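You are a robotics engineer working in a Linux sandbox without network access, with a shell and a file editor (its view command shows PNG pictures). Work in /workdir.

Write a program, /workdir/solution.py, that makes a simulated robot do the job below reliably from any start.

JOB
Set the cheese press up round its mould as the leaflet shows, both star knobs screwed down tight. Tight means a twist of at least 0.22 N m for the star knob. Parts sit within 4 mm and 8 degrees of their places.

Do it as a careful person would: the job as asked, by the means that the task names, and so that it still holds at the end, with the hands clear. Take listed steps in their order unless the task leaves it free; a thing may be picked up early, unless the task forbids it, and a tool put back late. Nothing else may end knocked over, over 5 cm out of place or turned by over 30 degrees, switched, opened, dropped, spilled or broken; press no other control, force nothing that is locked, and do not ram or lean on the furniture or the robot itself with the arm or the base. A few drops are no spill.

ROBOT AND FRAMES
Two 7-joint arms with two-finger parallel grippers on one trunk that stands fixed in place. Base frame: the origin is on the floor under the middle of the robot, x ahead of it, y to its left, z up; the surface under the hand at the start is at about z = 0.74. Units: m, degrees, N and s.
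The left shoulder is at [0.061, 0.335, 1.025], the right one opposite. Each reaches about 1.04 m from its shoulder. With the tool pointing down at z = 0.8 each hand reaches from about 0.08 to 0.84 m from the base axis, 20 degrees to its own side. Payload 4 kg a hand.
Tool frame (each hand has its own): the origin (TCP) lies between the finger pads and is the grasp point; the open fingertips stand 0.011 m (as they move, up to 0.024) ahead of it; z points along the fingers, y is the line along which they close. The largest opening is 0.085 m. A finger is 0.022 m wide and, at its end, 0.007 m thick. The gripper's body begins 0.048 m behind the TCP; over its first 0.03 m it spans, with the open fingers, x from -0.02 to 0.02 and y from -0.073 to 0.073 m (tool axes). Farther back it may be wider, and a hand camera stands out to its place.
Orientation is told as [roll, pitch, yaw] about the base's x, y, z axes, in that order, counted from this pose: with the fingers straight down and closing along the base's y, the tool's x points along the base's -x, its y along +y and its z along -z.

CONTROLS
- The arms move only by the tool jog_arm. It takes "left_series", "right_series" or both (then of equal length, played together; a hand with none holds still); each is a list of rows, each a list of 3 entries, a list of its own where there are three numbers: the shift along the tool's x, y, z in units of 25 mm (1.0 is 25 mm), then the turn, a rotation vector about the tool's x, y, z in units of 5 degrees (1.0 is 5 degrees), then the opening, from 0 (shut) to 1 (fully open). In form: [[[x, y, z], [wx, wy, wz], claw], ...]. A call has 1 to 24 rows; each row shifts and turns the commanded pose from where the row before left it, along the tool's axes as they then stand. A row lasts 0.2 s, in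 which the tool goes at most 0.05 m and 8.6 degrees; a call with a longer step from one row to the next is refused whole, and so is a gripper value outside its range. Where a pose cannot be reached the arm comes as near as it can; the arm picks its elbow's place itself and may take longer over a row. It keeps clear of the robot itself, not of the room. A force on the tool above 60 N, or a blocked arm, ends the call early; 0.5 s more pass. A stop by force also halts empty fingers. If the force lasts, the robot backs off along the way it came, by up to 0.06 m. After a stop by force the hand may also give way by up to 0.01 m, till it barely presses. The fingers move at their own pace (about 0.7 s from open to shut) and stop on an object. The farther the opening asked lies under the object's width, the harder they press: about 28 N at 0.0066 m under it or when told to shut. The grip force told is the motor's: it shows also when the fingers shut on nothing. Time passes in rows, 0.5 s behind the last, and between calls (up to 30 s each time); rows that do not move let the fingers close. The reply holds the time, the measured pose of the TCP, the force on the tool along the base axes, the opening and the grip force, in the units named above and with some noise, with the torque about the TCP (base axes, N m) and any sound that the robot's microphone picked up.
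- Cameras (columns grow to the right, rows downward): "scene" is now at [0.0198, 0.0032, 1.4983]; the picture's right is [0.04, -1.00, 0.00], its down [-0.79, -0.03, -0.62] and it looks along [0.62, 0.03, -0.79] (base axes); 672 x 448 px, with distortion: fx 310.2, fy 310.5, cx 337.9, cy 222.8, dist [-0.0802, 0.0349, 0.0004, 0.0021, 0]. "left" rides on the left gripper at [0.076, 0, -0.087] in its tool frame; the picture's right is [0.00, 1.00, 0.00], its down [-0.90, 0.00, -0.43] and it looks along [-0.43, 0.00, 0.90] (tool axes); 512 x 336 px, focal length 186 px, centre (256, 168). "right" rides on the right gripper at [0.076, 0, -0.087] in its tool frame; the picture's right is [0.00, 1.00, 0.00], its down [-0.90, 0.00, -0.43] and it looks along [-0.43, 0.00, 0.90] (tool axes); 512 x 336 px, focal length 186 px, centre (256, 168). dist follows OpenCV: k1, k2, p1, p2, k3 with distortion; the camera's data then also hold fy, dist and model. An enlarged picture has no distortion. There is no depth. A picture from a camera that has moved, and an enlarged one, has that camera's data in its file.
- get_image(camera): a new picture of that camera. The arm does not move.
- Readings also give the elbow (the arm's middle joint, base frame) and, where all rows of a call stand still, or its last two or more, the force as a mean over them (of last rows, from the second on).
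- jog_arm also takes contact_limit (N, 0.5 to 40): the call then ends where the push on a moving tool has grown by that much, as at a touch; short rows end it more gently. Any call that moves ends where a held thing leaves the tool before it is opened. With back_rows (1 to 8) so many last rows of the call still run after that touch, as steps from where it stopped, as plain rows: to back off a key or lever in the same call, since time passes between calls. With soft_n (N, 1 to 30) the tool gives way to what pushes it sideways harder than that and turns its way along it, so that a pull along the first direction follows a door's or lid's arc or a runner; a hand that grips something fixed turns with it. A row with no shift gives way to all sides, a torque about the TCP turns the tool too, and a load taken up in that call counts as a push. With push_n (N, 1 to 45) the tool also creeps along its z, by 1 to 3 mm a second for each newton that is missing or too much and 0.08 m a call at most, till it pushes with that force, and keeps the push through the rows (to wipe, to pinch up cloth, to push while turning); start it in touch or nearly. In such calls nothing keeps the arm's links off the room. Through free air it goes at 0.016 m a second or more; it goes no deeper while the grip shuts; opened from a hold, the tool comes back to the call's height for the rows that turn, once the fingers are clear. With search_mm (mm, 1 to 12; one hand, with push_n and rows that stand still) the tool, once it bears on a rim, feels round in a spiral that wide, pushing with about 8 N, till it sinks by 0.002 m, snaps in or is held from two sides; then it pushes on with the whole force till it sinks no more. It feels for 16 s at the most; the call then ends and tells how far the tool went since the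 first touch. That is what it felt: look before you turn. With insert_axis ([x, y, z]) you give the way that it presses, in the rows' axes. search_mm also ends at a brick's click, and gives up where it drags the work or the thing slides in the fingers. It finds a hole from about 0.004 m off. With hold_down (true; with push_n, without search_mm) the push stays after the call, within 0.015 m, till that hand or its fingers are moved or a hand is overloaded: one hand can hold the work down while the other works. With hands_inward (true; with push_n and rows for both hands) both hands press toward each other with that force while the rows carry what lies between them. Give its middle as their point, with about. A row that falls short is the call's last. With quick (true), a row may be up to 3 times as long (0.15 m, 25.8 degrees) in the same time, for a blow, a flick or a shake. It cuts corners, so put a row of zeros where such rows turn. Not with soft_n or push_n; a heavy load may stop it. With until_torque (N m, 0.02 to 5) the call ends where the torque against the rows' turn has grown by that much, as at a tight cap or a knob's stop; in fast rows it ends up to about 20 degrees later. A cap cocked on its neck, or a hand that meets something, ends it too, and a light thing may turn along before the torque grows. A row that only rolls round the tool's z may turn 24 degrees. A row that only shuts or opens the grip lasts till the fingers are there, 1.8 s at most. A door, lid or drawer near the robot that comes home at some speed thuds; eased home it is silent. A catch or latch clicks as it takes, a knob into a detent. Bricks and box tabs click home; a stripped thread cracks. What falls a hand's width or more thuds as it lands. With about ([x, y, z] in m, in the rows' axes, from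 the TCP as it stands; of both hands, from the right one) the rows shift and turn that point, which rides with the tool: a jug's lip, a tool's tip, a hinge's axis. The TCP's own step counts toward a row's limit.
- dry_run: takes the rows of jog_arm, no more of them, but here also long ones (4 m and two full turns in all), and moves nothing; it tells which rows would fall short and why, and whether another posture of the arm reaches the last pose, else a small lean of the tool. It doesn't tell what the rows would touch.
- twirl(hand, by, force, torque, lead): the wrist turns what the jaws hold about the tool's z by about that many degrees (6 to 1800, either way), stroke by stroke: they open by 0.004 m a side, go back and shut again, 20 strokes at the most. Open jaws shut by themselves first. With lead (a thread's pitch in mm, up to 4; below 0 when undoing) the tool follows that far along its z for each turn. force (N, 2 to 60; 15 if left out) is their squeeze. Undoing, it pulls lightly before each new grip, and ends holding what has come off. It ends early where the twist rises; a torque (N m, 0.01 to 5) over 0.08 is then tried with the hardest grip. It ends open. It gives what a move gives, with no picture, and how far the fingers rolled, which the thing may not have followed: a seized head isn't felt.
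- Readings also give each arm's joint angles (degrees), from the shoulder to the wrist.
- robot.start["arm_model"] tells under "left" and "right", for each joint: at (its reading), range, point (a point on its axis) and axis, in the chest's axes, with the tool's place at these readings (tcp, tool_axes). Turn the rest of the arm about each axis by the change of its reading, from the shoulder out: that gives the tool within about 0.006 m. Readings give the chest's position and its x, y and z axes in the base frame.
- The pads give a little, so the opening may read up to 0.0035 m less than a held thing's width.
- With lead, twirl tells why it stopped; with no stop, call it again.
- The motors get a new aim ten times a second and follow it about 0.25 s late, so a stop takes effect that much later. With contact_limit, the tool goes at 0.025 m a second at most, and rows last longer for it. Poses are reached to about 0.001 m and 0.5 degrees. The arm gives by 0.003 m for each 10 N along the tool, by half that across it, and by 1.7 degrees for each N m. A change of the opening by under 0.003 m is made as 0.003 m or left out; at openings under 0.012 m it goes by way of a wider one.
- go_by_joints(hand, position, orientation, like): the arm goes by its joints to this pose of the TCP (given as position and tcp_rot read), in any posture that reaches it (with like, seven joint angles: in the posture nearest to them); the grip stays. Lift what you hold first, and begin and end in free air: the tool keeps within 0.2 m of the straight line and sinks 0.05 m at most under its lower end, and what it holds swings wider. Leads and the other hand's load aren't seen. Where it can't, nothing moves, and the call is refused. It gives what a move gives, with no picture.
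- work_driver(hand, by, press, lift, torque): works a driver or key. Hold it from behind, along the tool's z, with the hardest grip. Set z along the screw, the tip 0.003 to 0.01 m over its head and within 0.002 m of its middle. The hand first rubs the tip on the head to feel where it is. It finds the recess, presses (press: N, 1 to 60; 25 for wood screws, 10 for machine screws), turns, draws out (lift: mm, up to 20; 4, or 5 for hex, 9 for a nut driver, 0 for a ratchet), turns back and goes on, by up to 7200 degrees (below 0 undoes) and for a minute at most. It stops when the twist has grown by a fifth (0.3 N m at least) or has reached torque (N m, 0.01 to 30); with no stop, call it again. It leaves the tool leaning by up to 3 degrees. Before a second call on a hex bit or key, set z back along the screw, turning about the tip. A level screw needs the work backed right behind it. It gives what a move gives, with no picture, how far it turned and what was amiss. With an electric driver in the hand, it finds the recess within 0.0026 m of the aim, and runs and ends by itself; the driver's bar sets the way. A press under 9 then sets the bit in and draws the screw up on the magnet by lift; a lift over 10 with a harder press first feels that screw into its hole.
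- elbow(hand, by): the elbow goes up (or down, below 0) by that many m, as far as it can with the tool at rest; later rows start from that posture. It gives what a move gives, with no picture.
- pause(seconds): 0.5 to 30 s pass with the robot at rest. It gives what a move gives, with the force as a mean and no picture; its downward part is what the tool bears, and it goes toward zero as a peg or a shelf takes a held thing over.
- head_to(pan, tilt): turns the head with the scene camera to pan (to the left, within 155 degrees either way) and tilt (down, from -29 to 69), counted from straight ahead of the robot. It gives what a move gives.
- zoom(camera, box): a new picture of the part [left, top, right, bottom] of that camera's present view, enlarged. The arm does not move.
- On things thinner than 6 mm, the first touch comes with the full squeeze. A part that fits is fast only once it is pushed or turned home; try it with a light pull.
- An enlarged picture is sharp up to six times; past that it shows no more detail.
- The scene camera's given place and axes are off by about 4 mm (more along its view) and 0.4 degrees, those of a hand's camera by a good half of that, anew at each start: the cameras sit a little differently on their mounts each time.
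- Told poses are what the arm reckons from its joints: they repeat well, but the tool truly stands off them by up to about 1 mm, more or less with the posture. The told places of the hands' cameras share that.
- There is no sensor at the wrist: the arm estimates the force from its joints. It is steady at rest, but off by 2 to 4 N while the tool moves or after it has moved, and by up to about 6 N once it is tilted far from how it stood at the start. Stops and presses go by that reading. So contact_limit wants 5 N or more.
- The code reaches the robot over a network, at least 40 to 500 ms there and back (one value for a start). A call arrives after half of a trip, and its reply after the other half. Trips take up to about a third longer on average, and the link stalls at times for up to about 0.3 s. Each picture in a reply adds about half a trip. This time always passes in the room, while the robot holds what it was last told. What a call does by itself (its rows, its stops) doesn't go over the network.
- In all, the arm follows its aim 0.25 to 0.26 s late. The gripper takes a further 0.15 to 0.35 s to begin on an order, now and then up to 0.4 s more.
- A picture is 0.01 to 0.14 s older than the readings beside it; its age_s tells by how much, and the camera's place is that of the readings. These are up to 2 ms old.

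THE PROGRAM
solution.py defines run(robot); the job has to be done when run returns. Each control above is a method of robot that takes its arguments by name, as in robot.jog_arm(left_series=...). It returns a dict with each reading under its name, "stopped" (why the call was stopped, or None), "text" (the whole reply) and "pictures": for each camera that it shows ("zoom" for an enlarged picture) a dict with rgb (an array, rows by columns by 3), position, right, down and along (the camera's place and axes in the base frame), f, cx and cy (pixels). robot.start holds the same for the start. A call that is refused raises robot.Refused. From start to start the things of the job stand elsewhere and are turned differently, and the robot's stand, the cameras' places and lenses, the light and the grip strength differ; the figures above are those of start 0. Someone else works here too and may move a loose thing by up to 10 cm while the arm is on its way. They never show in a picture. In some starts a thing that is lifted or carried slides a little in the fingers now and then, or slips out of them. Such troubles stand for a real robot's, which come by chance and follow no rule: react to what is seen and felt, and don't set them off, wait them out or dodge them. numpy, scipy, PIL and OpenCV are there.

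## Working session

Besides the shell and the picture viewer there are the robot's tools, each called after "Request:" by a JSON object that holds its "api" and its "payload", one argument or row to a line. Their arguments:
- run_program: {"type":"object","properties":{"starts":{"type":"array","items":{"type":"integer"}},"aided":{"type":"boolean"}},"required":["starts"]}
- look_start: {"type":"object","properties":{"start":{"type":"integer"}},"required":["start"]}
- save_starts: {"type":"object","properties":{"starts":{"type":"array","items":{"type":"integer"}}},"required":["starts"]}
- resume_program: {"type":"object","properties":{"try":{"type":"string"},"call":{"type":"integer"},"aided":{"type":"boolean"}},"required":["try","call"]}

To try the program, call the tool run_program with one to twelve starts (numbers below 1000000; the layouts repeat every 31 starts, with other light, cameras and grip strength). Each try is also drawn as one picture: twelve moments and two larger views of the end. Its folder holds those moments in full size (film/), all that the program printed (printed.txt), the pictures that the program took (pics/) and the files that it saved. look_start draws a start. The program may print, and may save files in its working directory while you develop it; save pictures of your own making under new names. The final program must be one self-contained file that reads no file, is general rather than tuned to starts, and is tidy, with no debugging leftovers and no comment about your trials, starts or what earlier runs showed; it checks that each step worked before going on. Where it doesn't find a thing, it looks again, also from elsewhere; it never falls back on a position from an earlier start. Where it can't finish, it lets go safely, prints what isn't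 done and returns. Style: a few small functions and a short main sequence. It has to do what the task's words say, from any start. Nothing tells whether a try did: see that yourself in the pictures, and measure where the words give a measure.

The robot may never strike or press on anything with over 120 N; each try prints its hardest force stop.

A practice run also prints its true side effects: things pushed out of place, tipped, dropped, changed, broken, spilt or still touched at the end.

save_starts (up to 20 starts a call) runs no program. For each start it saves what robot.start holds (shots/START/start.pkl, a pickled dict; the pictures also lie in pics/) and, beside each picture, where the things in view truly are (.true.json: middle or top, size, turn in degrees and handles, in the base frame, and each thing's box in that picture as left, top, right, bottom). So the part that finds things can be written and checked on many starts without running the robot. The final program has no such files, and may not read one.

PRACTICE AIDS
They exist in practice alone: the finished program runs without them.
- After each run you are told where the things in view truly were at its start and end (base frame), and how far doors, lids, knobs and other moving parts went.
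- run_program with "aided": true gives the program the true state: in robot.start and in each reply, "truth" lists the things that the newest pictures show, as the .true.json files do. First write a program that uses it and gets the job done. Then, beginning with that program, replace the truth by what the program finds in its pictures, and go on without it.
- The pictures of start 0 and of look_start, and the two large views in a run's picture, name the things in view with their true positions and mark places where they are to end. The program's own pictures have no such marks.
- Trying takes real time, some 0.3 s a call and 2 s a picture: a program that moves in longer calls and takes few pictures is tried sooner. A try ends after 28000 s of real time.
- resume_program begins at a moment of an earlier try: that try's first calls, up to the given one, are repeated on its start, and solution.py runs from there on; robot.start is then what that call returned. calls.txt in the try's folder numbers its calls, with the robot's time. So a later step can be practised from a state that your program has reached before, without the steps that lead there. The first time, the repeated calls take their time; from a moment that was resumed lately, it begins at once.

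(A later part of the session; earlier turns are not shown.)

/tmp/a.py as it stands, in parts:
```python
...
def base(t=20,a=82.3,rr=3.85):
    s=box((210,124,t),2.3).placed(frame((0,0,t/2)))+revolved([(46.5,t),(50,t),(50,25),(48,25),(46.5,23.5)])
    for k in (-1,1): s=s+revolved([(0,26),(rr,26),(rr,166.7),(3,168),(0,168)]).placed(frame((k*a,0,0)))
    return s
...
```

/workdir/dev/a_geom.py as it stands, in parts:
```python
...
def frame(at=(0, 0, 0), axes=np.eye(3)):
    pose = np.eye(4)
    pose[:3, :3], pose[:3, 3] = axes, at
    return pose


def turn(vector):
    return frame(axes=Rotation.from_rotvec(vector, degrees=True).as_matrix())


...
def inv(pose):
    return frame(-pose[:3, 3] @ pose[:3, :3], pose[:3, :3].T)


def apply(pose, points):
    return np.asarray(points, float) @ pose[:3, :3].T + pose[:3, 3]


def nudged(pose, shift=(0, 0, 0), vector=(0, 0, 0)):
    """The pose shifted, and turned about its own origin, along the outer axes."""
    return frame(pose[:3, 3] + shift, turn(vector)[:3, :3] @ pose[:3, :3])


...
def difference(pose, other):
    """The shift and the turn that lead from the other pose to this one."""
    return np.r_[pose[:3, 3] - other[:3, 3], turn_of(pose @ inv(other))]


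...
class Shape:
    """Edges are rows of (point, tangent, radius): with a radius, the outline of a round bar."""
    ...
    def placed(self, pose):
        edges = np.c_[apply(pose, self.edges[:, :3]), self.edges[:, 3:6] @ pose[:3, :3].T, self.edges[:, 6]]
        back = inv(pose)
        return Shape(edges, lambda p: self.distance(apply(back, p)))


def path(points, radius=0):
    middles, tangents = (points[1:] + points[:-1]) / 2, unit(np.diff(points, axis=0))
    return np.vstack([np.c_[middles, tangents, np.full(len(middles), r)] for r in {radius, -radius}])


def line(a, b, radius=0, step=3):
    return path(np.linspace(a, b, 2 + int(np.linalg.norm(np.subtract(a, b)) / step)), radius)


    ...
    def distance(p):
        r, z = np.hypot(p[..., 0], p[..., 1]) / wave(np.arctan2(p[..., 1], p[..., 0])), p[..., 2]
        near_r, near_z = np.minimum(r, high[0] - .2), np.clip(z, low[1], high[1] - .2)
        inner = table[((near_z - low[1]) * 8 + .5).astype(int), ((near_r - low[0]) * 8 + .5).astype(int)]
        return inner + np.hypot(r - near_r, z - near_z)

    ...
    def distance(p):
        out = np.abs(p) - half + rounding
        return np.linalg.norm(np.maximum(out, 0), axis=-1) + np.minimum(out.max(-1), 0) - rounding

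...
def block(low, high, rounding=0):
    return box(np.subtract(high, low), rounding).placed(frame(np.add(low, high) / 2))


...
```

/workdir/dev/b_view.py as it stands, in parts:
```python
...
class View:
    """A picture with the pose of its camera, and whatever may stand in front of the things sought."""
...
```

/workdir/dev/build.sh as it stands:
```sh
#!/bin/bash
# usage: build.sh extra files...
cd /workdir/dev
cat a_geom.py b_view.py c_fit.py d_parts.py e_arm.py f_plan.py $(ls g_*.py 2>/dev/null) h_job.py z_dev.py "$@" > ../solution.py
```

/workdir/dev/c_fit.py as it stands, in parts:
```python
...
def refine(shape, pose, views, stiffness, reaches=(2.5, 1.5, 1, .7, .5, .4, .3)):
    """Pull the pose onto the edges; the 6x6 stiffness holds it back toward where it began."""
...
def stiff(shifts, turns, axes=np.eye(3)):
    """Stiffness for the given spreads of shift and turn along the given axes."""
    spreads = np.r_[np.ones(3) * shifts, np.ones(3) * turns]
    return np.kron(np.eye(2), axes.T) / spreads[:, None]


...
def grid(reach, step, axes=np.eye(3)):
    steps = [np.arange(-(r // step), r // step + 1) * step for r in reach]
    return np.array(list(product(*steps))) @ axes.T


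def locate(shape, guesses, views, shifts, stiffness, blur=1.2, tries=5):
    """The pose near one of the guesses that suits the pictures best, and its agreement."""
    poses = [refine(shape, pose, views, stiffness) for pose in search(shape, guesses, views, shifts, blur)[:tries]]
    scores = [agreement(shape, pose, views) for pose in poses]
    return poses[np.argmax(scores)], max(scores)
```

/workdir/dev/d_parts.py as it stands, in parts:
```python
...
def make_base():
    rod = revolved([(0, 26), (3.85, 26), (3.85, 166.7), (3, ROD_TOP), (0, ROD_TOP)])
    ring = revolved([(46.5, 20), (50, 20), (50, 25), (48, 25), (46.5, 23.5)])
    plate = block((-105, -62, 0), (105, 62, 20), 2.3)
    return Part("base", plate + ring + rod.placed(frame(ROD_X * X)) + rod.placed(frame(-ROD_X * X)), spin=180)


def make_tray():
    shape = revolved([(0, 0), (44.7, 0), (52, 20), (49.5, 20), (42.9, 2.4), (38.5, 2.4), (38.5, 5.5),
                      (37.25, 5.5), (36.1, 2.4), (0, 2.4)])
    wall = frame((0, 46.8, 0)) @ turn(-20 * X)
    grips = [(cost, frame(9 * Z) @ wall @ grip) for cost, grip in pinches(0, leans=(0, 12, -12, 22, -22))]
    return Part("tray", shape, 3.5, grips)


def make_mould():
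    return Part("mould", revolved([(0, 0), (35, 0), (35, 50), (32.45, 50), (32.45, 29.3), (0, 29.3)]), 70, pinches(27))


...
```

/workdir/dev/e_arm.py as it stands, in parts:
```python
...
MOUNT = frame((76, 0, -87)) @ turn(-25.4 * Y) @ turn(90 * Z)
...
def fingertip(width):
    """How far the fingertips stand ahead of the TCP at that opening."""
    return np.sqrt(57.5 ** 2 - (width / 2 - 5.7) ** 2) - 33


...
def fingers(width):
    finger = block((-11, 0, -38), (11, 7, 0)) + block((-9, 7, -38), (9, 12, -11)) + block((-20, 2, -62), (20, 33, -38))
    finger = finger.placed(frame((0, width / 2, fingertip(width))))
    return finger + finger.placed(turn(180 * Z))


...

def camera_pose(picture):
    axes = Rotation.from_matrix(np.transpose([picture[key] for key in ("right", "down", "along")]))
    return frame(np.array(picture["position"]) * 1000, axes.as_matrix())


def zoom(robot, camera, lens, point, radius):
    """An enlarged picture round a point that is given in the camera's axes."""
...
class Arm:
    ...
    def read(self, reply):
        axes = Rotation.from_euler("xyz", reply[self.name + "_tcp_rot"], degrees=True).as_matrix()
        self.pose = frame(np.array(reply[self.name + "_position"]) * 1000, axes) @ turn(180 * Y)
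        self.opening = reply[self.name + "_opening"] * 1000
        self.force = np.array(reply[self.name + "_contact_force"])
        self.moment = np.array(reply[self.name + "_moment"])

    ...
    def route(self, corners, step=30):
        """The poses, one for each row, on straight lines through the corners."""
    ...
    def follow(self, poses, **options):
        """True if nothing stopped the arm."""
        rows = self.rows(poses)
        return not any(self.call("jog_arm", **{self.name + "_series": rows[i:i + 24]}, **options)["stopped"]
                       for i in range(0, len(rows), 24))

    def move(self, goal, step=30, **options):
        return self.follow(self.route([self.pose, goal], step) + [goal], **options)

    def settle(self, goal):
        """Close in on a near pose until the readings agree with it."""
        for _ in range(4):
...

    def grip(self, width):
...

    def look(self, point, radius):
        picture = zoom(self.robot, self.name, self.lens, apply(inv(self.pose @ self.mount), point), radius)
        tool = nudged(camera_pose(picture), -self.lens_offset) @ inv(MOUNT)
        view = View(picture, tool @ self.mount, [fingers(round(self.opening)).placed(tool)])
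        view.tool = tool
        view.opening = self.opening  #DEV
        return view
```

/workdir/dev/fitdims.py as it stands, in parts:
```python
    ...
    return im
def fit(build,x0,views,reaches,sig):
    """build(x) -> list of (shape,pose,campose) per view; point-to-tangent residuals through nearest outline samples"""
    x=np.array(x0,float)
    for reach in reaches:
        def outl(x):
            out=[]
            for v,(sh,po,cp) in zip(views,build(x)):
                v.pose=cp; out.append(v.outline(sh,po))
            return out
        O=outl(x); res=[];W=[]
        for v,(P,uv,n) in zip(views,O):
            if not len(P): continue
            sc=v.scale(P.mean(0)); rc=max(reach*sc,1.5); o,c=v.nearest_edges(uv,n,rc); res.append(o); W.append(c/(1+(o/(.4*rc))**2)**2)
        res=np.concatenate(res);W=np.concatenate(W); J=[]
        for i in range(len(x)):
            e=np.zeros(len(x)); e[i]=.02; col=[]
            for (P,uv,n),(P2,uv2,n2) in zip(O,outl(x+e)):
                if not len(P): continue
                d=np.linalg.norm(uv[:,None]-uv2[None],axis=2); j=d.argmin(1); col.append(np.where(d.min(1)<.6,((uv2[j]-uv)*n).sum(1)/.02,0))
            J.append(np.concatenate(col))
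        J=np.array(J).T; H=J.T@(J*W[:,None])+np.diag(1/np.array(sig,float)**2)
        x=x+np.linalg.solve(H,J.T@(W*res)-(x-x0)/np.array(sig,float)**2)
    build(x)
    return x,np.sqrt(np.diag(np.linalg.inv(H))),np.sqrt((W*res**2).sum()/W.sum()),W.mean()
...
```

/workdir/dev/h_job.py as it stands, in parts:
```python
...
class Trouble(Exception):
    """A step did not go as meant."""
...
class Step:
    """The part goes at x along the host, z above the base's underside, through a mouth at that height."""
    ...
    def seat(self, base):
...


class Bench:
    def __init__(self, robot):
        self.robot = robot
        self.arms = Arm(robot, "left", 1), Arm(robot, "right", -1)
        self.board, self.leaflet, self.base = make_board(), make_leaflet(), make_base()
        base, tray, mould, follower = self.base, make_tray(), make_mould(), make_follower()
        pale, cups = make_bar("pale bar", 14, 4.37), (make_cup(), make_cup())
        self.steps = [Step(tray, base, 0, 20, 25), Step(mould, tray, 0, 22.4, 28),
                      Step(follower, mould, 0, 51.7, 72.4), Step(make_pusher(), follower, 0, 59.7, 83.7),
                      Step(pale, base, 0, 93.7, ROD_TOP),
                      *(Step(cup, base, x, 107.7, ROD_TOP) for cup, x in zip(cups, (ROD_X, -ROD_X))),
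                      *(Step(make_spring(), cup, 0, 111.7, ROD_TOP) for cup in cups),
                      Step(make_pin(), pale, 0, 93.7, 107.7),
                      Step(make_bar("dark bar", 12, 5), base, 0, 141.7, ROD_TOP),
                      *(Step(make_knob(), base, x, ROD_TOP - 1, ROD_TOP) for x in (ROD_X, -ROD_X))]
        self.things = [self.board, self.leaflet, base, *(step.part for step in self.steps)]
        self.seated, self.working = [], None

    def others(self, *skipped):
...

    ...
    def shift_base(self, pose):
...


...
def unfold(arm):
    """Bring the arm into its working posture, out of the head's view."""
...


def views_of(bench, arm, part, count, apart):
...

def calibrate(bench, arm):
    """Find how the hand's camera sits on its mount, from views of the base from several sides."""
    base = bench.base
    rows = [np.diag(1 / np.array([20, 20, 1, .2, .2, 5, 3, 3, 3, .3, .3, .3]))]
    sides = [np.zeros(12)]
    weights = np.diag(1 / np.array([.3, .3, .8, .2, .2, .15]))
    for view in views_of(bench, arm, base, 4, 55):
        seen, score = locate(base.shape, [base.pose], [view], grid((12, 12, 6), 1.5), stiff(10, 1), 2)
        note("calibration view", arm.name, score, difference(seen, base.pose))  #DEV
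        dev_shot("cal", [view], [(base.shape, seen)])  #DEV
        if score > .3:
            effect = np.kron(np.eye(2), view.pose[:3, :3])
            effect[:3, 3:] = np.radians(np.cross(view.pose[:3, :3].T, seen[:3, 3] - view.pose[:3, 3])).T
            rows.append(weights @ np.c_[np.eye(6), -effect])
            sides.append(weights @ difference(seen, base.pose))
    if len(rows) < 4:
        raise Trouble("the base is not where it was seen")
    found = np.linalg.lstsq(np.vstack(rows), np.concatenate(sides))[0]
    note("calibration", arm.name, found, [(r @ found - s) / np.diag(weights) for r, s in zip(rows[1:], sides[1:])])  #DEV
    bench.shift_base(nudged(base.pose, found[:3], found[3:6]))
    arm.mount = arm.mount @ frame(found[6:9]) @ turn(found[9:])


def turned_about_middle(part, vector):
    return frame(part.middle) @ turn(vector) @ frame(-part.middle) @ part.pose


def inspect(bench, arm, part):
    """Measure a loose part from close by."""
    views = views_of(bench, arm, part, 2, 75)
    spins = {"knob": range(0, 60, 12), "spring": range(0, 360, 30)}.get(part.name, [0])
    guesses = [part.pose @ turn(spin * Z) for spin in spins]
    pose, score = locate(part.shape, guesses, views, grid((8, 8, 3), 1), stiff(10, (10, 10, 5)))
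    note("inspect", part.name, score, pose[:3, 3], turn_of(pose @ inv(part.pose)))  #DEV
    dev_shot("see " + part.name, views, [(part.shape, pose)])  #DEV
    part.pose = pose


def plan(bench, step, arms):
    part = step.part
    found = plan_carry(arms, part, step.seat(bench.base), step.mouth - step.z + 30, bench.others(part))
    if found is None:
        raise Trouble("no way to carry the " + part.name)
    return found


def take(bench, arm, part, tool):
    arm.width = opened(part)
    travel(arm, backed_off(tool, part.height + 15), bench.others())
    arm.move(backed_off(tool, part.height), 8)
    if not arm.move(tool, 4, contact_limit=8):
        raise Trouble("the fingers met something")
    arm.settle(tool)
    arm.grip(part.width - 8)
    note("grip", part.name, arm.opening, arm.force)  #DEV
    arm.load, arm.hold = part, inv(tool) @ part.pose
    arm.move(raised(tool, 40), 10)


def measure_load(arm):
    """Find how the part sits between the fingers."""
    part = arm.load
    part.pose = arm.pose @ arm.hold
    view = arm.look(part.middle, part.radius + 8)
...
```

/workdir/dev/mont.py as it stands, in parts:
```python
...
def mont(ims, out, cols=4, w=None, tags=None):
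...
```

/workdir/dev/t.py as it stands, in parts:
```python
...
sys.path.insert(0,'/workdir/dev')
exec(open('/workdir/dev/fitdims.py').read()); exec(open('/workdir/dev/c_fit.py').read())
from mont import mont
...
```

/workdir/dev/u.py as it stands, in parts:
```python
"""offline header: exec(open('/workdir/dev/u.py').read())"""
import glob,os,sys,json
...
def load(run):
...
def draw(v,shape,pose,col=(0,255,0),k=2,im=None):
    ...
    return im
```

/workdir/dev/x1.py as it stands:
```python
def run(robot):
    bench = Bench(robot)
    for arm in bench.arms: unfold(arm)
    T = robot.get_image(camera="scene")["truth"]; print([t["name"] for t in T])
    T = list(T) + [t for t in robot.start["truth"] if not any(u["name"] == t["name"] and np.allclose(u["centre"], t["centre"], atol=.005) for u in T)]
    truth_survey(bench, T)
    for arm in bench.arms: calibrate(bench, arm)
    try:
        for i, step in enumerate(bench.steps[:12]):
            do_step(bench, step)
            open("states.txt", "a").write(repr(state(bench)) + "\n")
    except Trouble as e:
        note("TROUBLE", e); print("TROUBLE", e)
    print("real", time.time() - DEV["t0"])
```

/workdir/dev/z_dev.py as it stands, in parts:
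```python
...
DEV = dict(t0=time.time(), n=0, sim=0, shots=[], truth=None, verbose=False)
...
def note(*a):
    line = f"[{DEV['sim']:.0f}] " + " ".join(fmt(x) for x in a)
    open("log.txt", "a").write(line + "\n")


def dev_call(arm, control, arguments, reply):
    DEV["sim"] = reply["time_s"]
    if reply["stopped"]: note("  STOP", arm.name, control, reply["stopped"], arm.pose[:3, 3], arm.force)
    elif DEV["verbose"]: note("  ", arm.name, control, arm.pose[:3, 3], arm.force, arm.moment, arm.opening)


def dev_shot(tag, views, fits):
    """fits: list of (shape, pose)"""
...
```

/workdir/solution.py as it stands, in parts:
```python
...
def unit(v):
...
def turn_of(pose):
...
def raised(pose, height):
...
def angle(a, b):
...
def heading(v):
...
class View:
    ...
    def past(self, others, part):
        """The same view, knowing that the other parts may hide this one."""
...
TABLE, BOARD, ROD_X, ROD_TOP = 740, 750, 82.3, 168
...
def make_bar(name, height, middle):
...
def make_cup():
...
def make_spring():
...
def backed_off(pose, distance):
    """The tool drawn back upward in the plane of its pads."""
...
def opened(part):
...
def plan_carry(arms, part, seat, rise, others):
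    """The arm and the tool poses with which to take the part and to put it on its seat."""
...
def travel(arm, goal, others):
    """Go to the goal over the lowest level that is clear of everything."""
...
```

View /tmp/m.png

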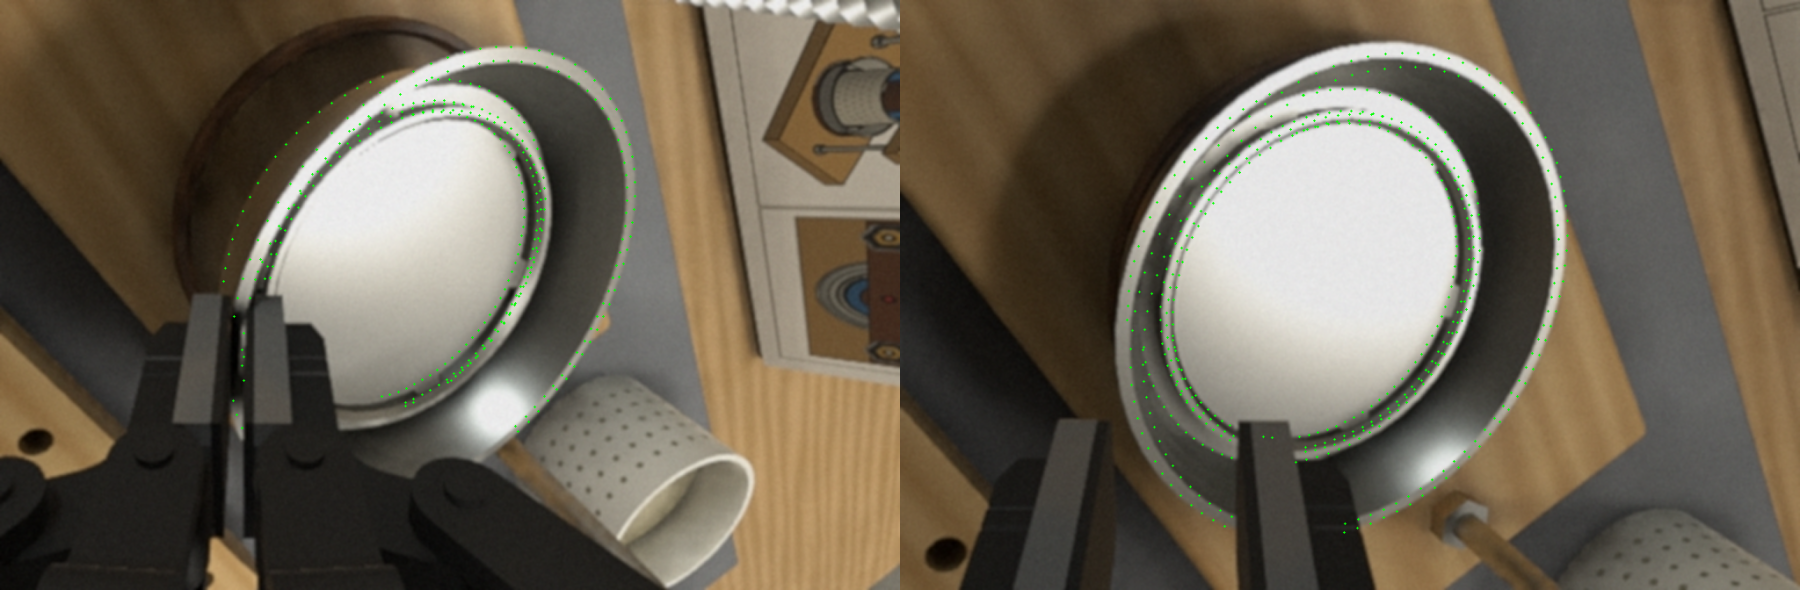

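```bash
cd /workdir && cat > /tmp/o.py <<'E'
exec(open('/workdir/dev/u.py').read())
src=open('/workdir/dev/fitdims.py').read(); exec(src[src.index('def fit('):])
cal=pickle.load(open('dev/cal006.pkl','rb')); print({k:(difference(np.eye(4)@inv(MOUNT)@v[0],np.eye(4)),v[1]) for k,v in cal.items()})
views=[];cams=[]
for st in (0,10):
    for s in pickle.load(open(f'runs/006_start{st}/shots.pkl','rb')):
        if 'finger' in s['tag']:
            views.append(View(s,cal[(st,s['cam'])][0])); cams.append(cal[(st,s['cam'])][0])
def pads(y0,y1,y2,tip,r,hw,L):
    a=np.radians(np.arange(0,91,15))
    arc=np.c_[hw-r+r*np.cos(a),tip-r+r*np.sin(a)]
    E=[]
    for y in (y0,y1,y2):
        for sx in (1,-1):
            E+= [path(np.c_[sx*arc[:,0],np.full(len(a),y),arc[:,1]]),line((sx*hw,y,tip-L),(sx*hw,y,tip-r),0,1.5)]
        E+=[line((-hw+r,y,tip),(hw-r,y,tip),0,1.)]
    E+=[line((hw-r,y0,tip-r),(hw-r,y2,tip-r),r,.4),line((hw,y1,tip-L),(hw,y2,tip-L),0,.4)]
    b=block((-hw,y0,tip-L),(hw,y2,tip))
    sh=Shape(np.vstack(E),lambda p:np.maximum(b.distance(p),np.hypot(np.maximum(np.abs(p[...,0])-hw+r,0),np.maximum(p[...,2]-tip+r,0))-r))
    return sh+sh.placed(frame(axes=np.diag([1.,-1,1])))
def build(x):
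    sh=pads(*x[:7])
    return [(sh,np.eye(4),nudged(c,x[7+3*(i//2):10+3*(i//2)])) for i,c in enumerate(cams)]
x0=[41.9,43,49.3,11,3,11,37.5]+[0]*12
x,sd,rms,w=fit(build,x0,views,[1,.7,.5,.4,.3,.3,.2,.2],[.5,.5,.5,.5,1,.2,.5]+[.4]*12)
print(x[:7],'\n',x[7:].reshape(4,3),sd,rms,w)
B=build(x); ims=[]
for v,(sh,po,cp) in zip(views,B): v.pose=cp; ims.append(draw(v,sh,po))
mont(ims[:6],'/tmp/m.png',3,640)
E
python3 /tmp/o.py
```

```text
{(0, 'left'): (array([-2.81, -3.57,  1.84, -0.23,  0.15, -0.06]), array([1.49, 0.22, 1.17])), (0, 'right'): (array([-1.86, -2.14,  1.49, -0.09, -0.09,  0.02]), array([ 0.69, -0.44, -1.19])), (10, 'left'): (array([ 2.47,  1.52,  2.72,  0.03,  0.03, -0.22]), array([ 1.07, -1.06,  1.07])), (10, 'right'): (array([-1.21, -1.03,  1.79, -0.05, -0.09, -0.15]), array([ 0.05, -0.84, -1.33]))}
[42.9  42.9  49.61 11.34  4.66 10.97 37.69] 
 [[-0.54 -0.17 -0.1 ]
 [-0.11  0.03 -0.53]
 [-0.14  0.35 -0.22]
 [-0.28  0.33  0.64]] [0.08 0.08 0.1  0.24 0.06 0.03 0.08 0.15 0.02 0.19 0.15 0.02 0.19 0.14 0.02 0.19 0.15 0.02 0.19] 0.22350959886258454 0.6031365633475692
```

View /tmp/m.png

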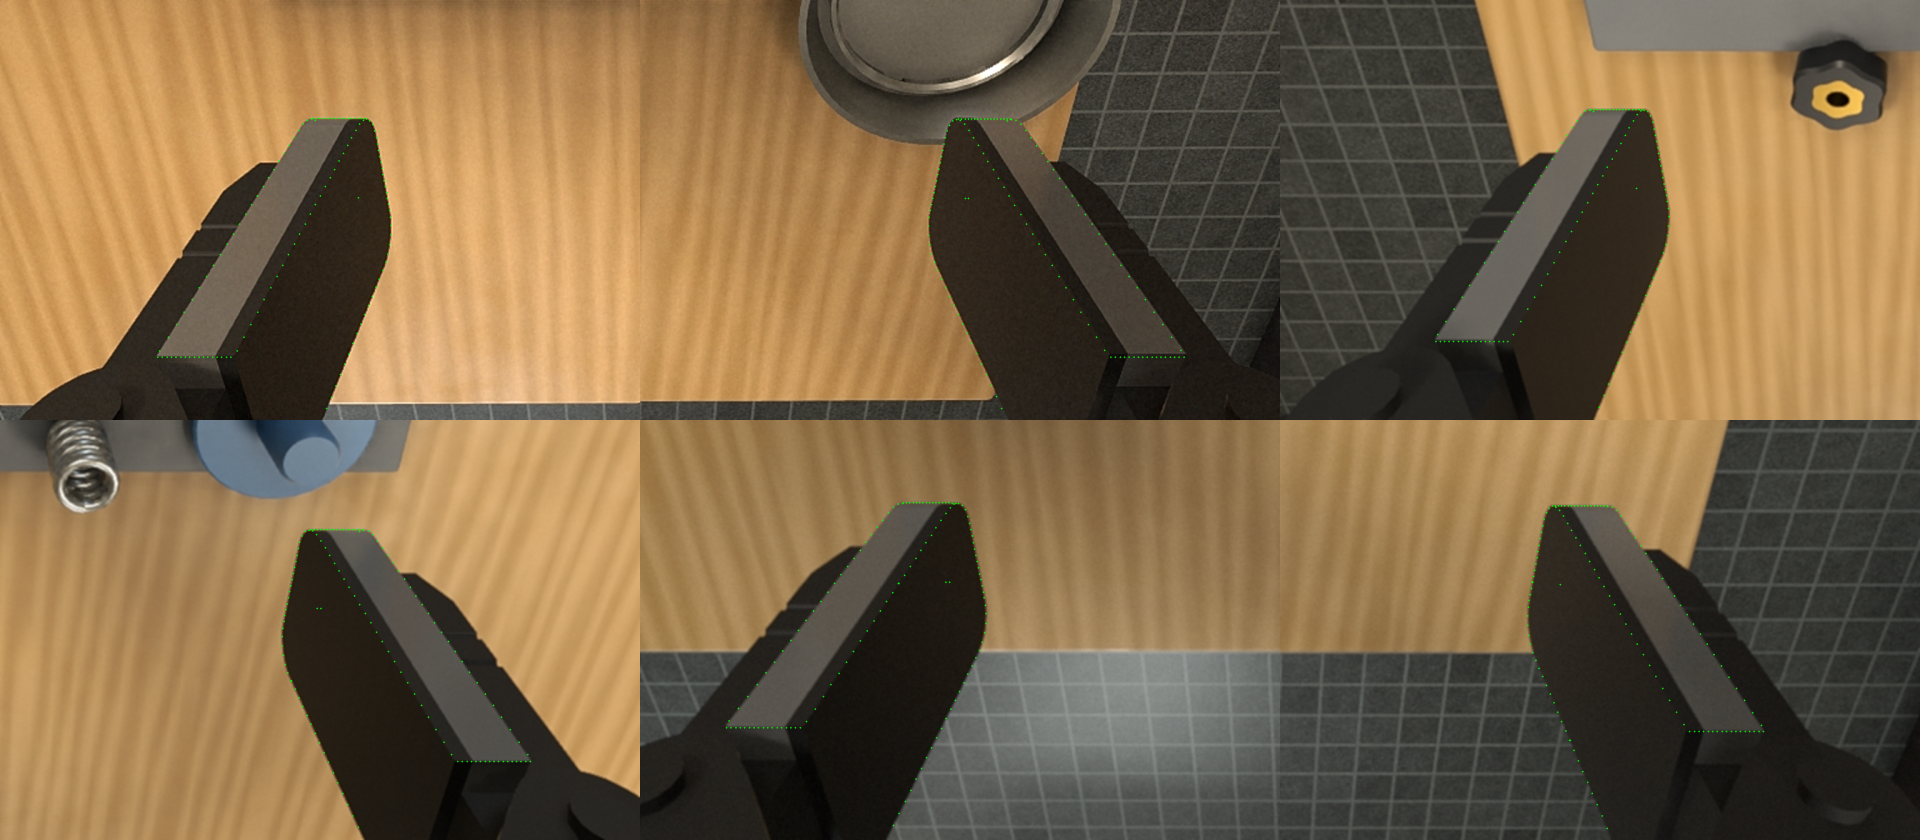

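```bash
cd /workdir && cat > /tmp/o2.py <<'E'
src=open('/tmp/o.py').read(); exec(src[:src.index('def build')])
def build(x):
    sh=pads(*x[:7])
    return [(sh,np.eye(4),nudged(c,x[7+6*(i//2):10+6*(i//2)],x[10+6*(i//2):13+6*(i//2)])) for i,c in enumerate(cams)]
x0=[42.65,43.95,49.3,11,4.6,11,37.5]+[0]*24
x,sd,rms,w=fit(build,x0,views,[.7,.5,.4,.3,.3,.2,.2],[.3,.3,.001,.001,1,.2,.2]+[2,2,2,.3,.3,.3]*4)
print(x[:7],'\n',x[7:].reshape(4,6),'\n',sd,rms,w)
sh=pads(*x[:7])
for i in range(4):
    vs=views[2*i:2*i+2]
    for v in vs: v.pose=MOUNT
    t=time.time()
    p,s=locate(sh,[np.eye(4)],vs,grid((7,7,7),1),stiff(5,.1),1,3)
    m=inv(p)@MOUNT
    # where do points appear under the two calibrations
    c=cams[2*i]
    print(i,s,difference(m,MOUNT),[apply(m@inv(c),q)-q for q in np.array([[0,0,30.],[0,0,90]])],time.time()-t)
E
python3 /tmp/o2.py
```

```text
{(0, 'left'): (array([-2.81, -3.57,  1.84, -0.23,  0.15, -0.06]), array([1.49, 0.22, 1.17])), (0, 'right'): (array([-1.86, -2.14,  1.49, -0.09, -0.09,  0.02]), array([ 0.69, -0.44, -1.19])), (10, 'left'): (array([ 2.47,  1.52,  2.72,  0.03,  0.03, -0.22]), array([ 1.07, -1.06,  1.07])), (10, 'right'): (array([-1.21, -1.03,  1.79, -0.05, -0.09, -0.15]), array([ 0.05, -0.84, -1.33]))}
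[42.64 44.21 49.3  11.    4.82 10.91 37.42] 
 [[ 0.24  0.99  1.03  0.46 -0.54  0.11]
 [-0.44  0.04 -0.21  0.04 -0.1  -0.04]
 [-0.44  0.54  0.09  0.07 -0.11  0.06]
 [-0.61  0.4   1.03  0.06 -0.12 -0.01]] 
 [0.02 0.02 0.   0.   0.08 0.02 0.06 0.21 0.28 0.2  0.09 0.16 0.11 0.11 0.14 0.11 0.05 0.08 0.05 0.11 0.15 0.11 0.05 0.08 0.05 0.11 0.14 0.11 0.05 0.08 0.05] 0.17577038532003184 0.6584904829671042
0 0.8622876879847423 [ 1.02 -2.9   3.09 -0.13 -0.04 -0.01] [array([-1.06, -0.18,  0.15]), array([-0.86, -0.16,  0.15])] 0.16563677787780762
1 0.888867585281987 [ 0.73 -1.93  1.95  0.07 -0.11 -0.01] [array([-0.59,  0.02, -0.33]), array([-0.6 ,  0.01, -0.33])] 0.12348461151123047
2 0.8782475764664116 [-3.04  3.05  1.85  0.13 -0.03 -0.12] [array([-0.63,  0.33, -0.04]), array([-0.7 ,  0.26, -0.05])] 0.1189126968383789
3 0.8873958445730933 [-0.56 -0.87  3.    0.17 -0.09 -0.13] [array([-0.79,  0.32,  0.89]), array([-0.83,  0.29,  0.89])] 0.11489486694335938
```

```bash
cd /workdir && cat > /tmp/o3.py <<'E'
src=open('/tmp/o.py').read(); exec(src[:src.index('def build')])
sh=pads(42.65,44.2,49.3,11,4.8,10.92,37.45)
M={}
for i,h in ((2,'left'),(3,'right')):
    vs=views[2*i:2*i+2]
    for v in vs: v.pose=MOUNT
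    p,s=locate(sh,[np.eye(4)],vs,grid((7,7,7),1),stiff(5,.1),1,3)
    M[h]=inv(p)@MOUNT
D=load('009'); base=make_base(); mould=make_mould(); tray=make_tray()
for name,MM in (('fingers',M),('base006',{h:cal[(10,h)][0] for h in M})):
    print(name)
    for n in range(1,9):
        d=D[n]; v=mk(d,d['tool']@MM['left' if n<5 else 'right'])
        p,s=locate(base.shape,[frame((585,-110,750))@turn(90*Z)],[v],grid((3,3,0),1),stiff((5,5,.01),(.01,.01,1)))
        q=refine(base.shape,p,[v],stiff(5,(.01,.01,1)))
        print(n,p[:3,3]-[585,-110,750],round(s,2),'toolx',v.tool[:2,0],'free',q[:3,3]-[585,-110,750])
    for ns,h,part,c in (((14,15),'right',mould,(630,-295,750)),((9,10),'left',tray,(620,75,750))):
        vs=[mk(D[n],D[n]['tool']@MM[h]) for n in ns]
        for w in [[v] for v in vs]+[vs]:
            p,s=locate(part.shape,[frame(c)],w,grid((3,3,2),1),stiff(5,.1)); print(part.name,len(w),p[:3,3]-c,round(s,2),w[0].tool[:2,0])
E
python3 /tmp/o3.py
```

```text
{(0, 'left'): (array([-2.81, -3.57,  1.84, -0.23,  0.15, -0.06]), array([1.49, 0.22, 1.17])), (0, 'right'): (array([-1.86, -2.14,  1.49, -0.09, -0.09,  0.02]), array([ 0.69, -0.44, -1.19])), (10, 'left'): (array([ 2.47,  1.52,  2.72,  0.03,  0.03, -0.22]), array([ 1.07, -1.06,  1.07])), (10, 'right'): (array([-1.21, -1.03,  1.79, -0.05, -0.09, -0.15]), array([ 0.05, -0.84, -1.33]))}
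fingers
1 [-0.73  0.19 -0.  ] 0.51 toolx [-0.5  -0.86] free [-0.56 -0.03 -0.99]
2 [-1.2  -1.29 -0.  ] 0.49 toolx [0.76 0.65] free [-1.34 -1.52 -1.46]
3 [-0.86 -0.3  -0.  ] 0.58 toolx [-0.15  0.97] free [-0.71 -0.45 -0.42]
4 [-0.01  0.11 -0.  ] 0.52 toolx [-0.98 -0.02] free [ 0.17  0.08 -0.58]
5 [-0.87 -0.59 -0.  ] 0.57 toolx [-0.18  0.98] free [-0.8  -0.62 -0.54]
6 [-1.87 -0.34 -0.  ] 0.51 toolx [ 0.5  -0.87] free [-1.73 -0.28 -1.15]
7 [-1.73 -0.13 -0.  ] 0.56 toolx [-0.47 -0.86] free [-1.13 -0.05 -1.37]
8 [-0.18 -0.41 -0.  ] 0.58 toolx [-0.91  0.36] free [-0.19 -0.6  -0.43]
mould 1 [-1.1  -0.45  0.11] 0.72 [0.5  0.86]
mould 1 [-1.48 -0.26  0.4 ] 0.71 [ 0.94 -0.34]
mould 2 [-1.19 -0.33  0.62] 0.61 [0.5  0.86]
tray 1 [-1.22  0.1  -0.24] 0.44 [ 0.51 -0.86]
tray 1 [-1.43 -0.7  -0.55] 0.43 [0.94 0.34]
tray 2 [-1.08 -0.27  0.2 ] 0.41 [ 0.51 -0.86]
base006
1 [-0.88 -0.62 -0.  ] 0.51 toolx [-0.5  -0.86] free [-0.71 -0.77 -0.95]
2 [-0.55  0.06 -0.  ] 0.45 toolx [0.76 0.65] free [-0.63 -0.02 -1.66]
3 [-1.18  0.31 -0.  ] 0.57 toolx [-0.15  0.97] free [-0.96  0.13 -0.74]
4 [-0.74 -0.06 -0.  ] 0.5 toolx [-0.98 -0.02] free [-0.53 -0.1  -0.73]
5 [-1.33  0.11  0.  ] 0.58 toolx [-0.18  0.98] free [-1.4   0.06  0.29]
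6 [-1.22 -0.88 -0.  ] 0.53 toolx [ 0.5  -0.87] free [-1.19 -0.82 -0.93]
7 [-1.76 -1.01 -0.  ] 0.58 toolx [-0.47 -0.86] free [-1.45 -0.95 -0.75]
8 [-1.16 -0.55  0.  ] 0.6 toolx [-0.91  0.36] free [-1.24 -0.64  0.21]
mould 1 [-0.96  0.38  0.98] 0.72 [0.5  0.86]
mould 1 [-0.65 -0.26  1.27] 0.71 [ 0.94 -0.34]
mould 2 [-0.99  0.11  0.64] 0.59 [0.5  0.86]
tray 1 [-0.7  -0.28 -0.36] 0.44 [ 0.51 -0.86]
tray 1 [-0.6  -0.07 -0.28] 0.46 [0.94 0.34]
tray 2 [-0.67 -0.18 -0.52] 0.45 [ 0.51 -0.86]
```

```bash
cd /workdir && python3 - <<'E'
s=open('dev/e_arm.py').read()
s=s.replace('''def camera_pose(picture):''','''def open_pads():
    """The finger pads as the hand's camera sees them at the widest opening."""
    a = np.radians(np.arange(0, 91, 15))
    arc = 6.15 + 4.8 * np.c_[np.cos(a), np.sin(a)]
    edges = [line((6.15, 42.65, 6.15), (6.15, 49.3, 6.15), 4.8, .4), line((10.95, 44.2, -26.5), (10.95, 49.3, -26.5), 0, .4)]
    for y in (42.65, 44.2, 49.3):
        edges.append(line((-6.15, y, 10.95), (6.15, y, 10.95), 0, 1))
        for side in (1, -1):
            edges += [path(np.c_[side * arc[:, 0], np.full(len(a), y), arc[:, 1]]),
                      line((side * 10.95, y, -26.5), (side * 10.95, y, 6.15), 0, 1.5)]
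    slab = block((-10.95, 42.65, -26.5), (10.95, 49.3, 10.95))
    corners = block((-10.95, 0, -99), (10.95, 99, 10.95), 4.8)
    pad = Shape(np.vstack(edges), lambda p: np.maximum(slab.distance(p), corners.distance(p)))
    return pad + pad.placed(frame(axes=np.diag([1., -1, 1])))


def camera_pose(picture):''')
s=s.replace('''    def look(self, point, radius):''','''    def calibrate(self):
        """Find how the camera sits on its mount from the look of the open fingers; true if they were seen."""
        points = apply(inv(MOUNT), [(0, -45, -3), (0, 45, -3)])
        views = [View(zoom(self.robot, self.name, self.lens, point, 25), MOUNT) for point in points]
        pose, score = locate(open_pads(), [np.eye(4)], views, grid((8, 8, 8), 1), stiff(5, .1), 1)
        note("calibrated", self.name, score, difference(inv(pose) @ MOUNT, MOUNT))  #DEV
        self.mount = inv(pose) @ MOUNT
        return score > .55

    def look(self, point, radius):''')
open('dev/e_arm.py','w').write(s)

s=open('dev/h_job.py').read()
s=s[:s.index('def calibrate(')]+s[s.index('def turned_about_middle'):]
s=s.replace('''*(Step(make_spring(), cup, 0, 111.7, ROD_TOP) for cup in cups),''','''*(Step(make_spring(), base, x, 111.7, ROD_TOP) for x in (ROD_X, -ROD_X)),''')
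s=s.replace('''        pale, cups = make_bar("pale bar", 14, 4.37), (make_cup(), make_cup())''','''        pale = make_bar("pale bar", 14, 4.37)''')
s=s.replace('''*(Step(cup, base, x, 107.7, ROD_TOP) for cup, x in zip(cups, (ROD_X, -ROD_X))),''','''*(Step(make_cup(), base, x, 107.7, ROD_TOP) for x in (ROD_X, -ROD_X)),''')
s=s[:s.index('def turned_about_middle')]+'''def turned_about_middle(part, vector):
    return frame(part.middle) @ turn(vector) @ frame(-part.middle) @ part.pose


def bedded(pose):
    """The pose set exactly flat on the board or the table, if it nearly is."""
    for level in (TABLE, BOARD, BOARD + 8):
        if abs(pose[2, 3] - level) < 2.5 and angle(pose[:3, 2], Z) < 2.5:
            return frame((*pose[:2, 3], level)) @ turn(heading(pose[:3, 0]) * Z)
    return pose


def inspect(bench, arm, part):
    """Measure a loose part from close by."""
    views = views_of(bench, arm, part, 2, 75)
    spins = {"knob": range(0, 60, 12), "spring": range(0, 360, 30)}.get(part.name, [0])
    guesses = [part.pose @ turn(spin * Z) for spin in spins]
    pose, score = locate(part.shape, guesses, views, grid((8, 8, 3), 1), stiff(10, (10, 10, 5)))
    note("inspect", part.name, score, pose[:3, 3], turn_of(pose @ inv(part.pose)))  #DEV
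    dev_shot("see " + part.name, views, [(part.shape, pose)])  #DEV
    part.pose = bedded(pose)


def plan(bench, step, arms):
    part = step.part
    found = plan_carry(arms, part, step.seat(bench.base), step.mouth - step.z + 30, bench.others(part))
    if found is None:
        raise Trouble("no way to carry the " + part.name)
    return found


def take(bench, arm, part, tool):
    arm.width = opened(part)
    travel(arm, backed_off(tool, 35), bench.others())
    if not arm.move(tool, 4, contact_limit=8):
        raise Trouble("the fingers met something")
    arm.settle(tool)
    arm.grip(part.width - 8)
    note("grip", part.name, arm.opening, arm.force)  #DEV
    arm.load, arm.hold = part, inv(tool) @ part.pose
    arm.move(raised(tool, 40), 10)


def measure_load(arm):
    """Find how the part sits between the fingers."""
    part, pinch = arm.load, frame((fingertip(arm.load.width) - 7) * Z)
    part.pose = arm.pose @ arm.hold
    spots = [(apply(part.pose, (x, 0, 10)), 36) for x in (-75, 75)] if part.spin == 180 else [(part.middle, part.radius + 7)]
    views = [arm.look(*spot) for spot in spots]
    tool = views[0].tool
    shape, axes = part.shape.placed(inv(pinch) @ arm.hold), tool[:3, :3]
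    guesses = [tool @ pinch @ turn((x, y, 0)) for x, y in product((0, 6) if part.name == "tray" else (0,), (0, -4, 4))]
    pose, score = locate(shape, guesses, views, grid((4, 0, 4), .7, axes), stiff((1, .1, .3), (.7, 1, .7), axes))
    note("held", part.name, score, difference(inv(tool @ pinch) @ pose, np.eye(4)), arm.opening)  #DEV
    dev_shot("held " + part.name, views, [(shape, pose)])  #DEV
    arm.hold = inv(tool) @ pose @ inv(pinch) @ arm.hold
    part.pose = tool @ arm.hold


def measure_host(bench, arm, step):
    """Find the place that the held part is to go to."""
    host = step.host
    if step.mouth == ROD_TOP:
        spots = [((x, 0, ROD_TOP - 10), 26) for x in ([step.x] if step.x else (ROD_X, -ROD_X))]
    else:
        spots = [((0, 0, min(host.height, 20)), max(1.3 * step.part.radius, 36))]
    views = [arm.look(apply(host.pose, spot), radius).past(bench.others(host, bench.board), host) for spot, radius in spots]
    pose, score = locate(host.shape, [host.pose], views, grid((5, 5, 0), .6), stiff((5, 5, .02), (.01, .01, 1 if len(views) > 1 else .01)))
    note("host", host.name, score, difference(pose, host.pose), apply(inv(bench.base.pose), pose[:3, 3]))  #DEV
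    dev_shot("host " + host.name, views, [(host.shape, pose)])  #DEV
    if host is bench.base:
        bench.shift_base(pose)
    host.pose = pose


def measure_seated(bench, arm, part):
    view = arm.look(part.middle, part.radius * .8 + 14).past(bench.others(part, bench.board), part)
    pose, score = locate(part.shape, [part.pose], [view], grid((5, 5, 3), .8), stiff(3, 2))
    note("seated", part.name, score, difference(pose, part.pose), apply(inv(bench.base.pose), pose[:3, 3]), angle(pose[:3, 2], Z))  #DEV
    dev_shot("seated " + part.name, [view], [(part.shape, pose)])  #DEV
    return pose


def aimed(arm, tool, seat):
    """The tool pose near this one that puts the load exactly on the seat."""
    held = tool @ arm.hold
    tool = turn(unit(np.cross(held[:3, 2], seat[:3, 2])) * angle(held[:3, 2], seat[:3, 2])) @ tool
    if arm.load.spin == 180:
        tool = turn(((heading(seat[:3, 0]) - heading((tool @ arm.hold)[:3, 0]) + 90) % 180 - 90) * Z) @ tool
    return nudged(tool, seat[:3, 3] - (tool @ arm.hold)[:3, 3])


def lower(arm, goal, mouth):
    """Lower the load through a mouth that lies so far above the goal; gives the height where it was stopped."""
    arm.follow(arm.route([arm.pose, raised(goal, mouth + 20), raised(goal, mouth + 4)], 12) + [raised(goal, mouth + 4)])
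    arm.settle(raised(goal, mouth + 4))
    heights = [mouth + 3]
    while heights[-1] > -5:
        near = min(abs(heights[-1] - mouth), abs(heights[-1]))
        heights.append(heights[-1] - (1 if near < 5 else 4))
    f0 = arm.force  #DEV
    arm.follow([raised(goal, height) for height in heights], contact_limit=6)
    note("lowered", difference(arm.pose, goal), f0, arm.force, arm.moment)  #DEV
    return arm.pose[2, 3] - goal[2, 3]


def put(bench, arm, step, tool):
    part, mouth = step.part, step.mouth - step.z
    hover = raised(tool, mouth + 28)
    if step.mouth == ROD_TOP:
        hover = nudged(hover, -35 * X if part.spin == 180 else -15 * unit(tool[:3, 0] * (1, 1, 0)))
    travel(arm, hover, bench.others(part))
    measure_load(arm)
    measure_host(bench, arm, step)
    goal = aimed(arm, tool, step.seat(bench.base))
    if part.name == "knob": arm.goal = goal; return  #DEV
    left = lower(arm, goal, mouth)
    if left > 12:
        raise Trouble("the " + part.name + " does not go in")
    part.pose = arm.pose @ arm.hold
    arm.grip(opened(part))
    arm.load = None
    bench.seated.append(part)
    clear = backed_off(arm.pose, 25)
    arm.follow(arm.route([arm.pose, clear], 6) + arm.route([clear, raised(clear, 25)], 13) + [raised(clear, 25)] * 2)
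    part.pose = measure_seated(bench, arm, part)


def do_step(bench, step):
    arm = plan(bench, step, bench.arms)[0]
    inspect(bench, arm, step.part)
    arm, taking, putting = plan(bench, step, [arm])
    take(bench, arm, step.part, taking)
    put(bench, arm, step, putting)
'''
open('dev/h_job.py','w').write(s)
s=open('dev/x1.py').read()
s=s.replace("    for arm in bench.arms: calibrate(bench, arm)\n","").replace("    for arm in bench.arms: unfold(arm)","    for arm in bench.arms: arm.calibrate(); unfold(arm)").replace('; print([t["name"] for t in T])','')
s=s.replace('''print("real", time.time() - DEV["t0"])''','''print("real", time.time() - DEV["t0"], "cpu", time.process_time())''')
open('dev/x1.py','w').write(s)
s=open('dev/z_dev.py').read()
s=s.replace('''line = f"[{DEV['sim']:.0f}] "''','''line = f"[{DEV['sim']:.0f} r{time.time() - DEV['t0']:.0f} c{time.process_time():.0f}] "''')
s=s.replace('''control, reply["stopped"], arm''','''control, reply["stopped"][:95], arm''')
open('dev/z_dev.py','w').write(s)
E
dev/build.sh y_aided.py x1.py; python3 -m pyflakes solution.py 2>/dev/null | head
```

```text
(no output)
```

Request:
{"api": "run_program", "payload": {
  "starts": [10],
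  "aided": true
}}

```text
start 10: the program ran to its end; ended at 312 s after 139 calls; force stops 0; side effects: press lower bar is still touched; picture: runs/010_start10/film.png
truly, at the start (base frame, m): cheese press base middle [0.585, -0.11, 0.834], turned -90.0 degrees; whey tray middle [0.62, 0.075, 0.76], turned -90.0 degrees; filled cheese mould middle [0.63, -0.295, 0.775], turned -90.0 degrees; blue follower disc middle [0.601, -0.399, 0.766], turned -26.0 degrees; pusher block middle [0.644, 0.269, 0.767], turned -75.0 degrees; pale pressure bar middle [0.483, -0.11, 0.765], turned -90.0 degrees; red gauge pin middle [0.54, -0.3, 0.782], turned -90.0 degrees; spring cup middle [0.541, -0.259, 0.755], turned 173.0 degrees; steel spring middle [0.489, 0.12, 0.765], turned 50.0 degrees; spring cup middle [0.407, -0.26, 0.755], turned 15.0 degrees; steel spring middle [0.64, -0.478, 0.765], turned 56.0 degrees; dark top bar middle [0.43, -0.11, 0.764], turned -90.0 degrees; star knob middle [0.423, 0.129, 0.759], turned -174.0 degrees; star knob middle [0.549, -0.48, 0.759], turned 46.0 degrees; grey parts board middle [0.545, -0.11, 0.752], turned -90.0 degrees; cheese press leaflet middle [0.823, -0.132, 0.873], turned -88.0 degrees
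truly, at the end (base frame, m): cheese press base middle [0.585, -0.11, 0.834], turned -90.0 degrees; whey tray middle [0.584, -0.109, 0.781], turned -1.0 degrees; filled cheese mould middle [0.583, -0.11, 0.8], turned -45.0 degrees; blue follower disc middle [0.582, -0.11, 0.821], turned -15.0 degrees; pusher block middle [0.582, -0.11, 0.83], turned -85.0 degrees; pale pressure bar middle [0.585, -0.111, 0.929], turned -90.0 degrees; red gauge pin middle [0.54, -0.3, 0.782], turned -90.0 degrees; spring cup middle [0.541, -0.259, 0.755], turned 173.0 degrees; steel spring middle [0.489, 0.12, 0.765], turned 50.0 degrees; spring cup middle [0.407, -0.26, 0.755], turned 15.0 degrees; steel spring middle [0.64, -0.478, 0.765], turned 56.0 degrees; dark top bar middle [0.43, -0.11, 0.764], turned -90.0 degrees; star knob middle [0.423, 0.129, 0.759], turned -174.0 degrees; star knob middle [0.549, -0.48, 0.759], turned 46.0 degrees; grey parts board middle [0.545, -0.11, 0.752], turned -90.0 degrees; cheese press leaflet middle [0.823, -0.132, 0.873], turned -88.0 degrees
TROUBLE the pale bar does not go in
real 495.8033332824707 cpu 18.244013623
```

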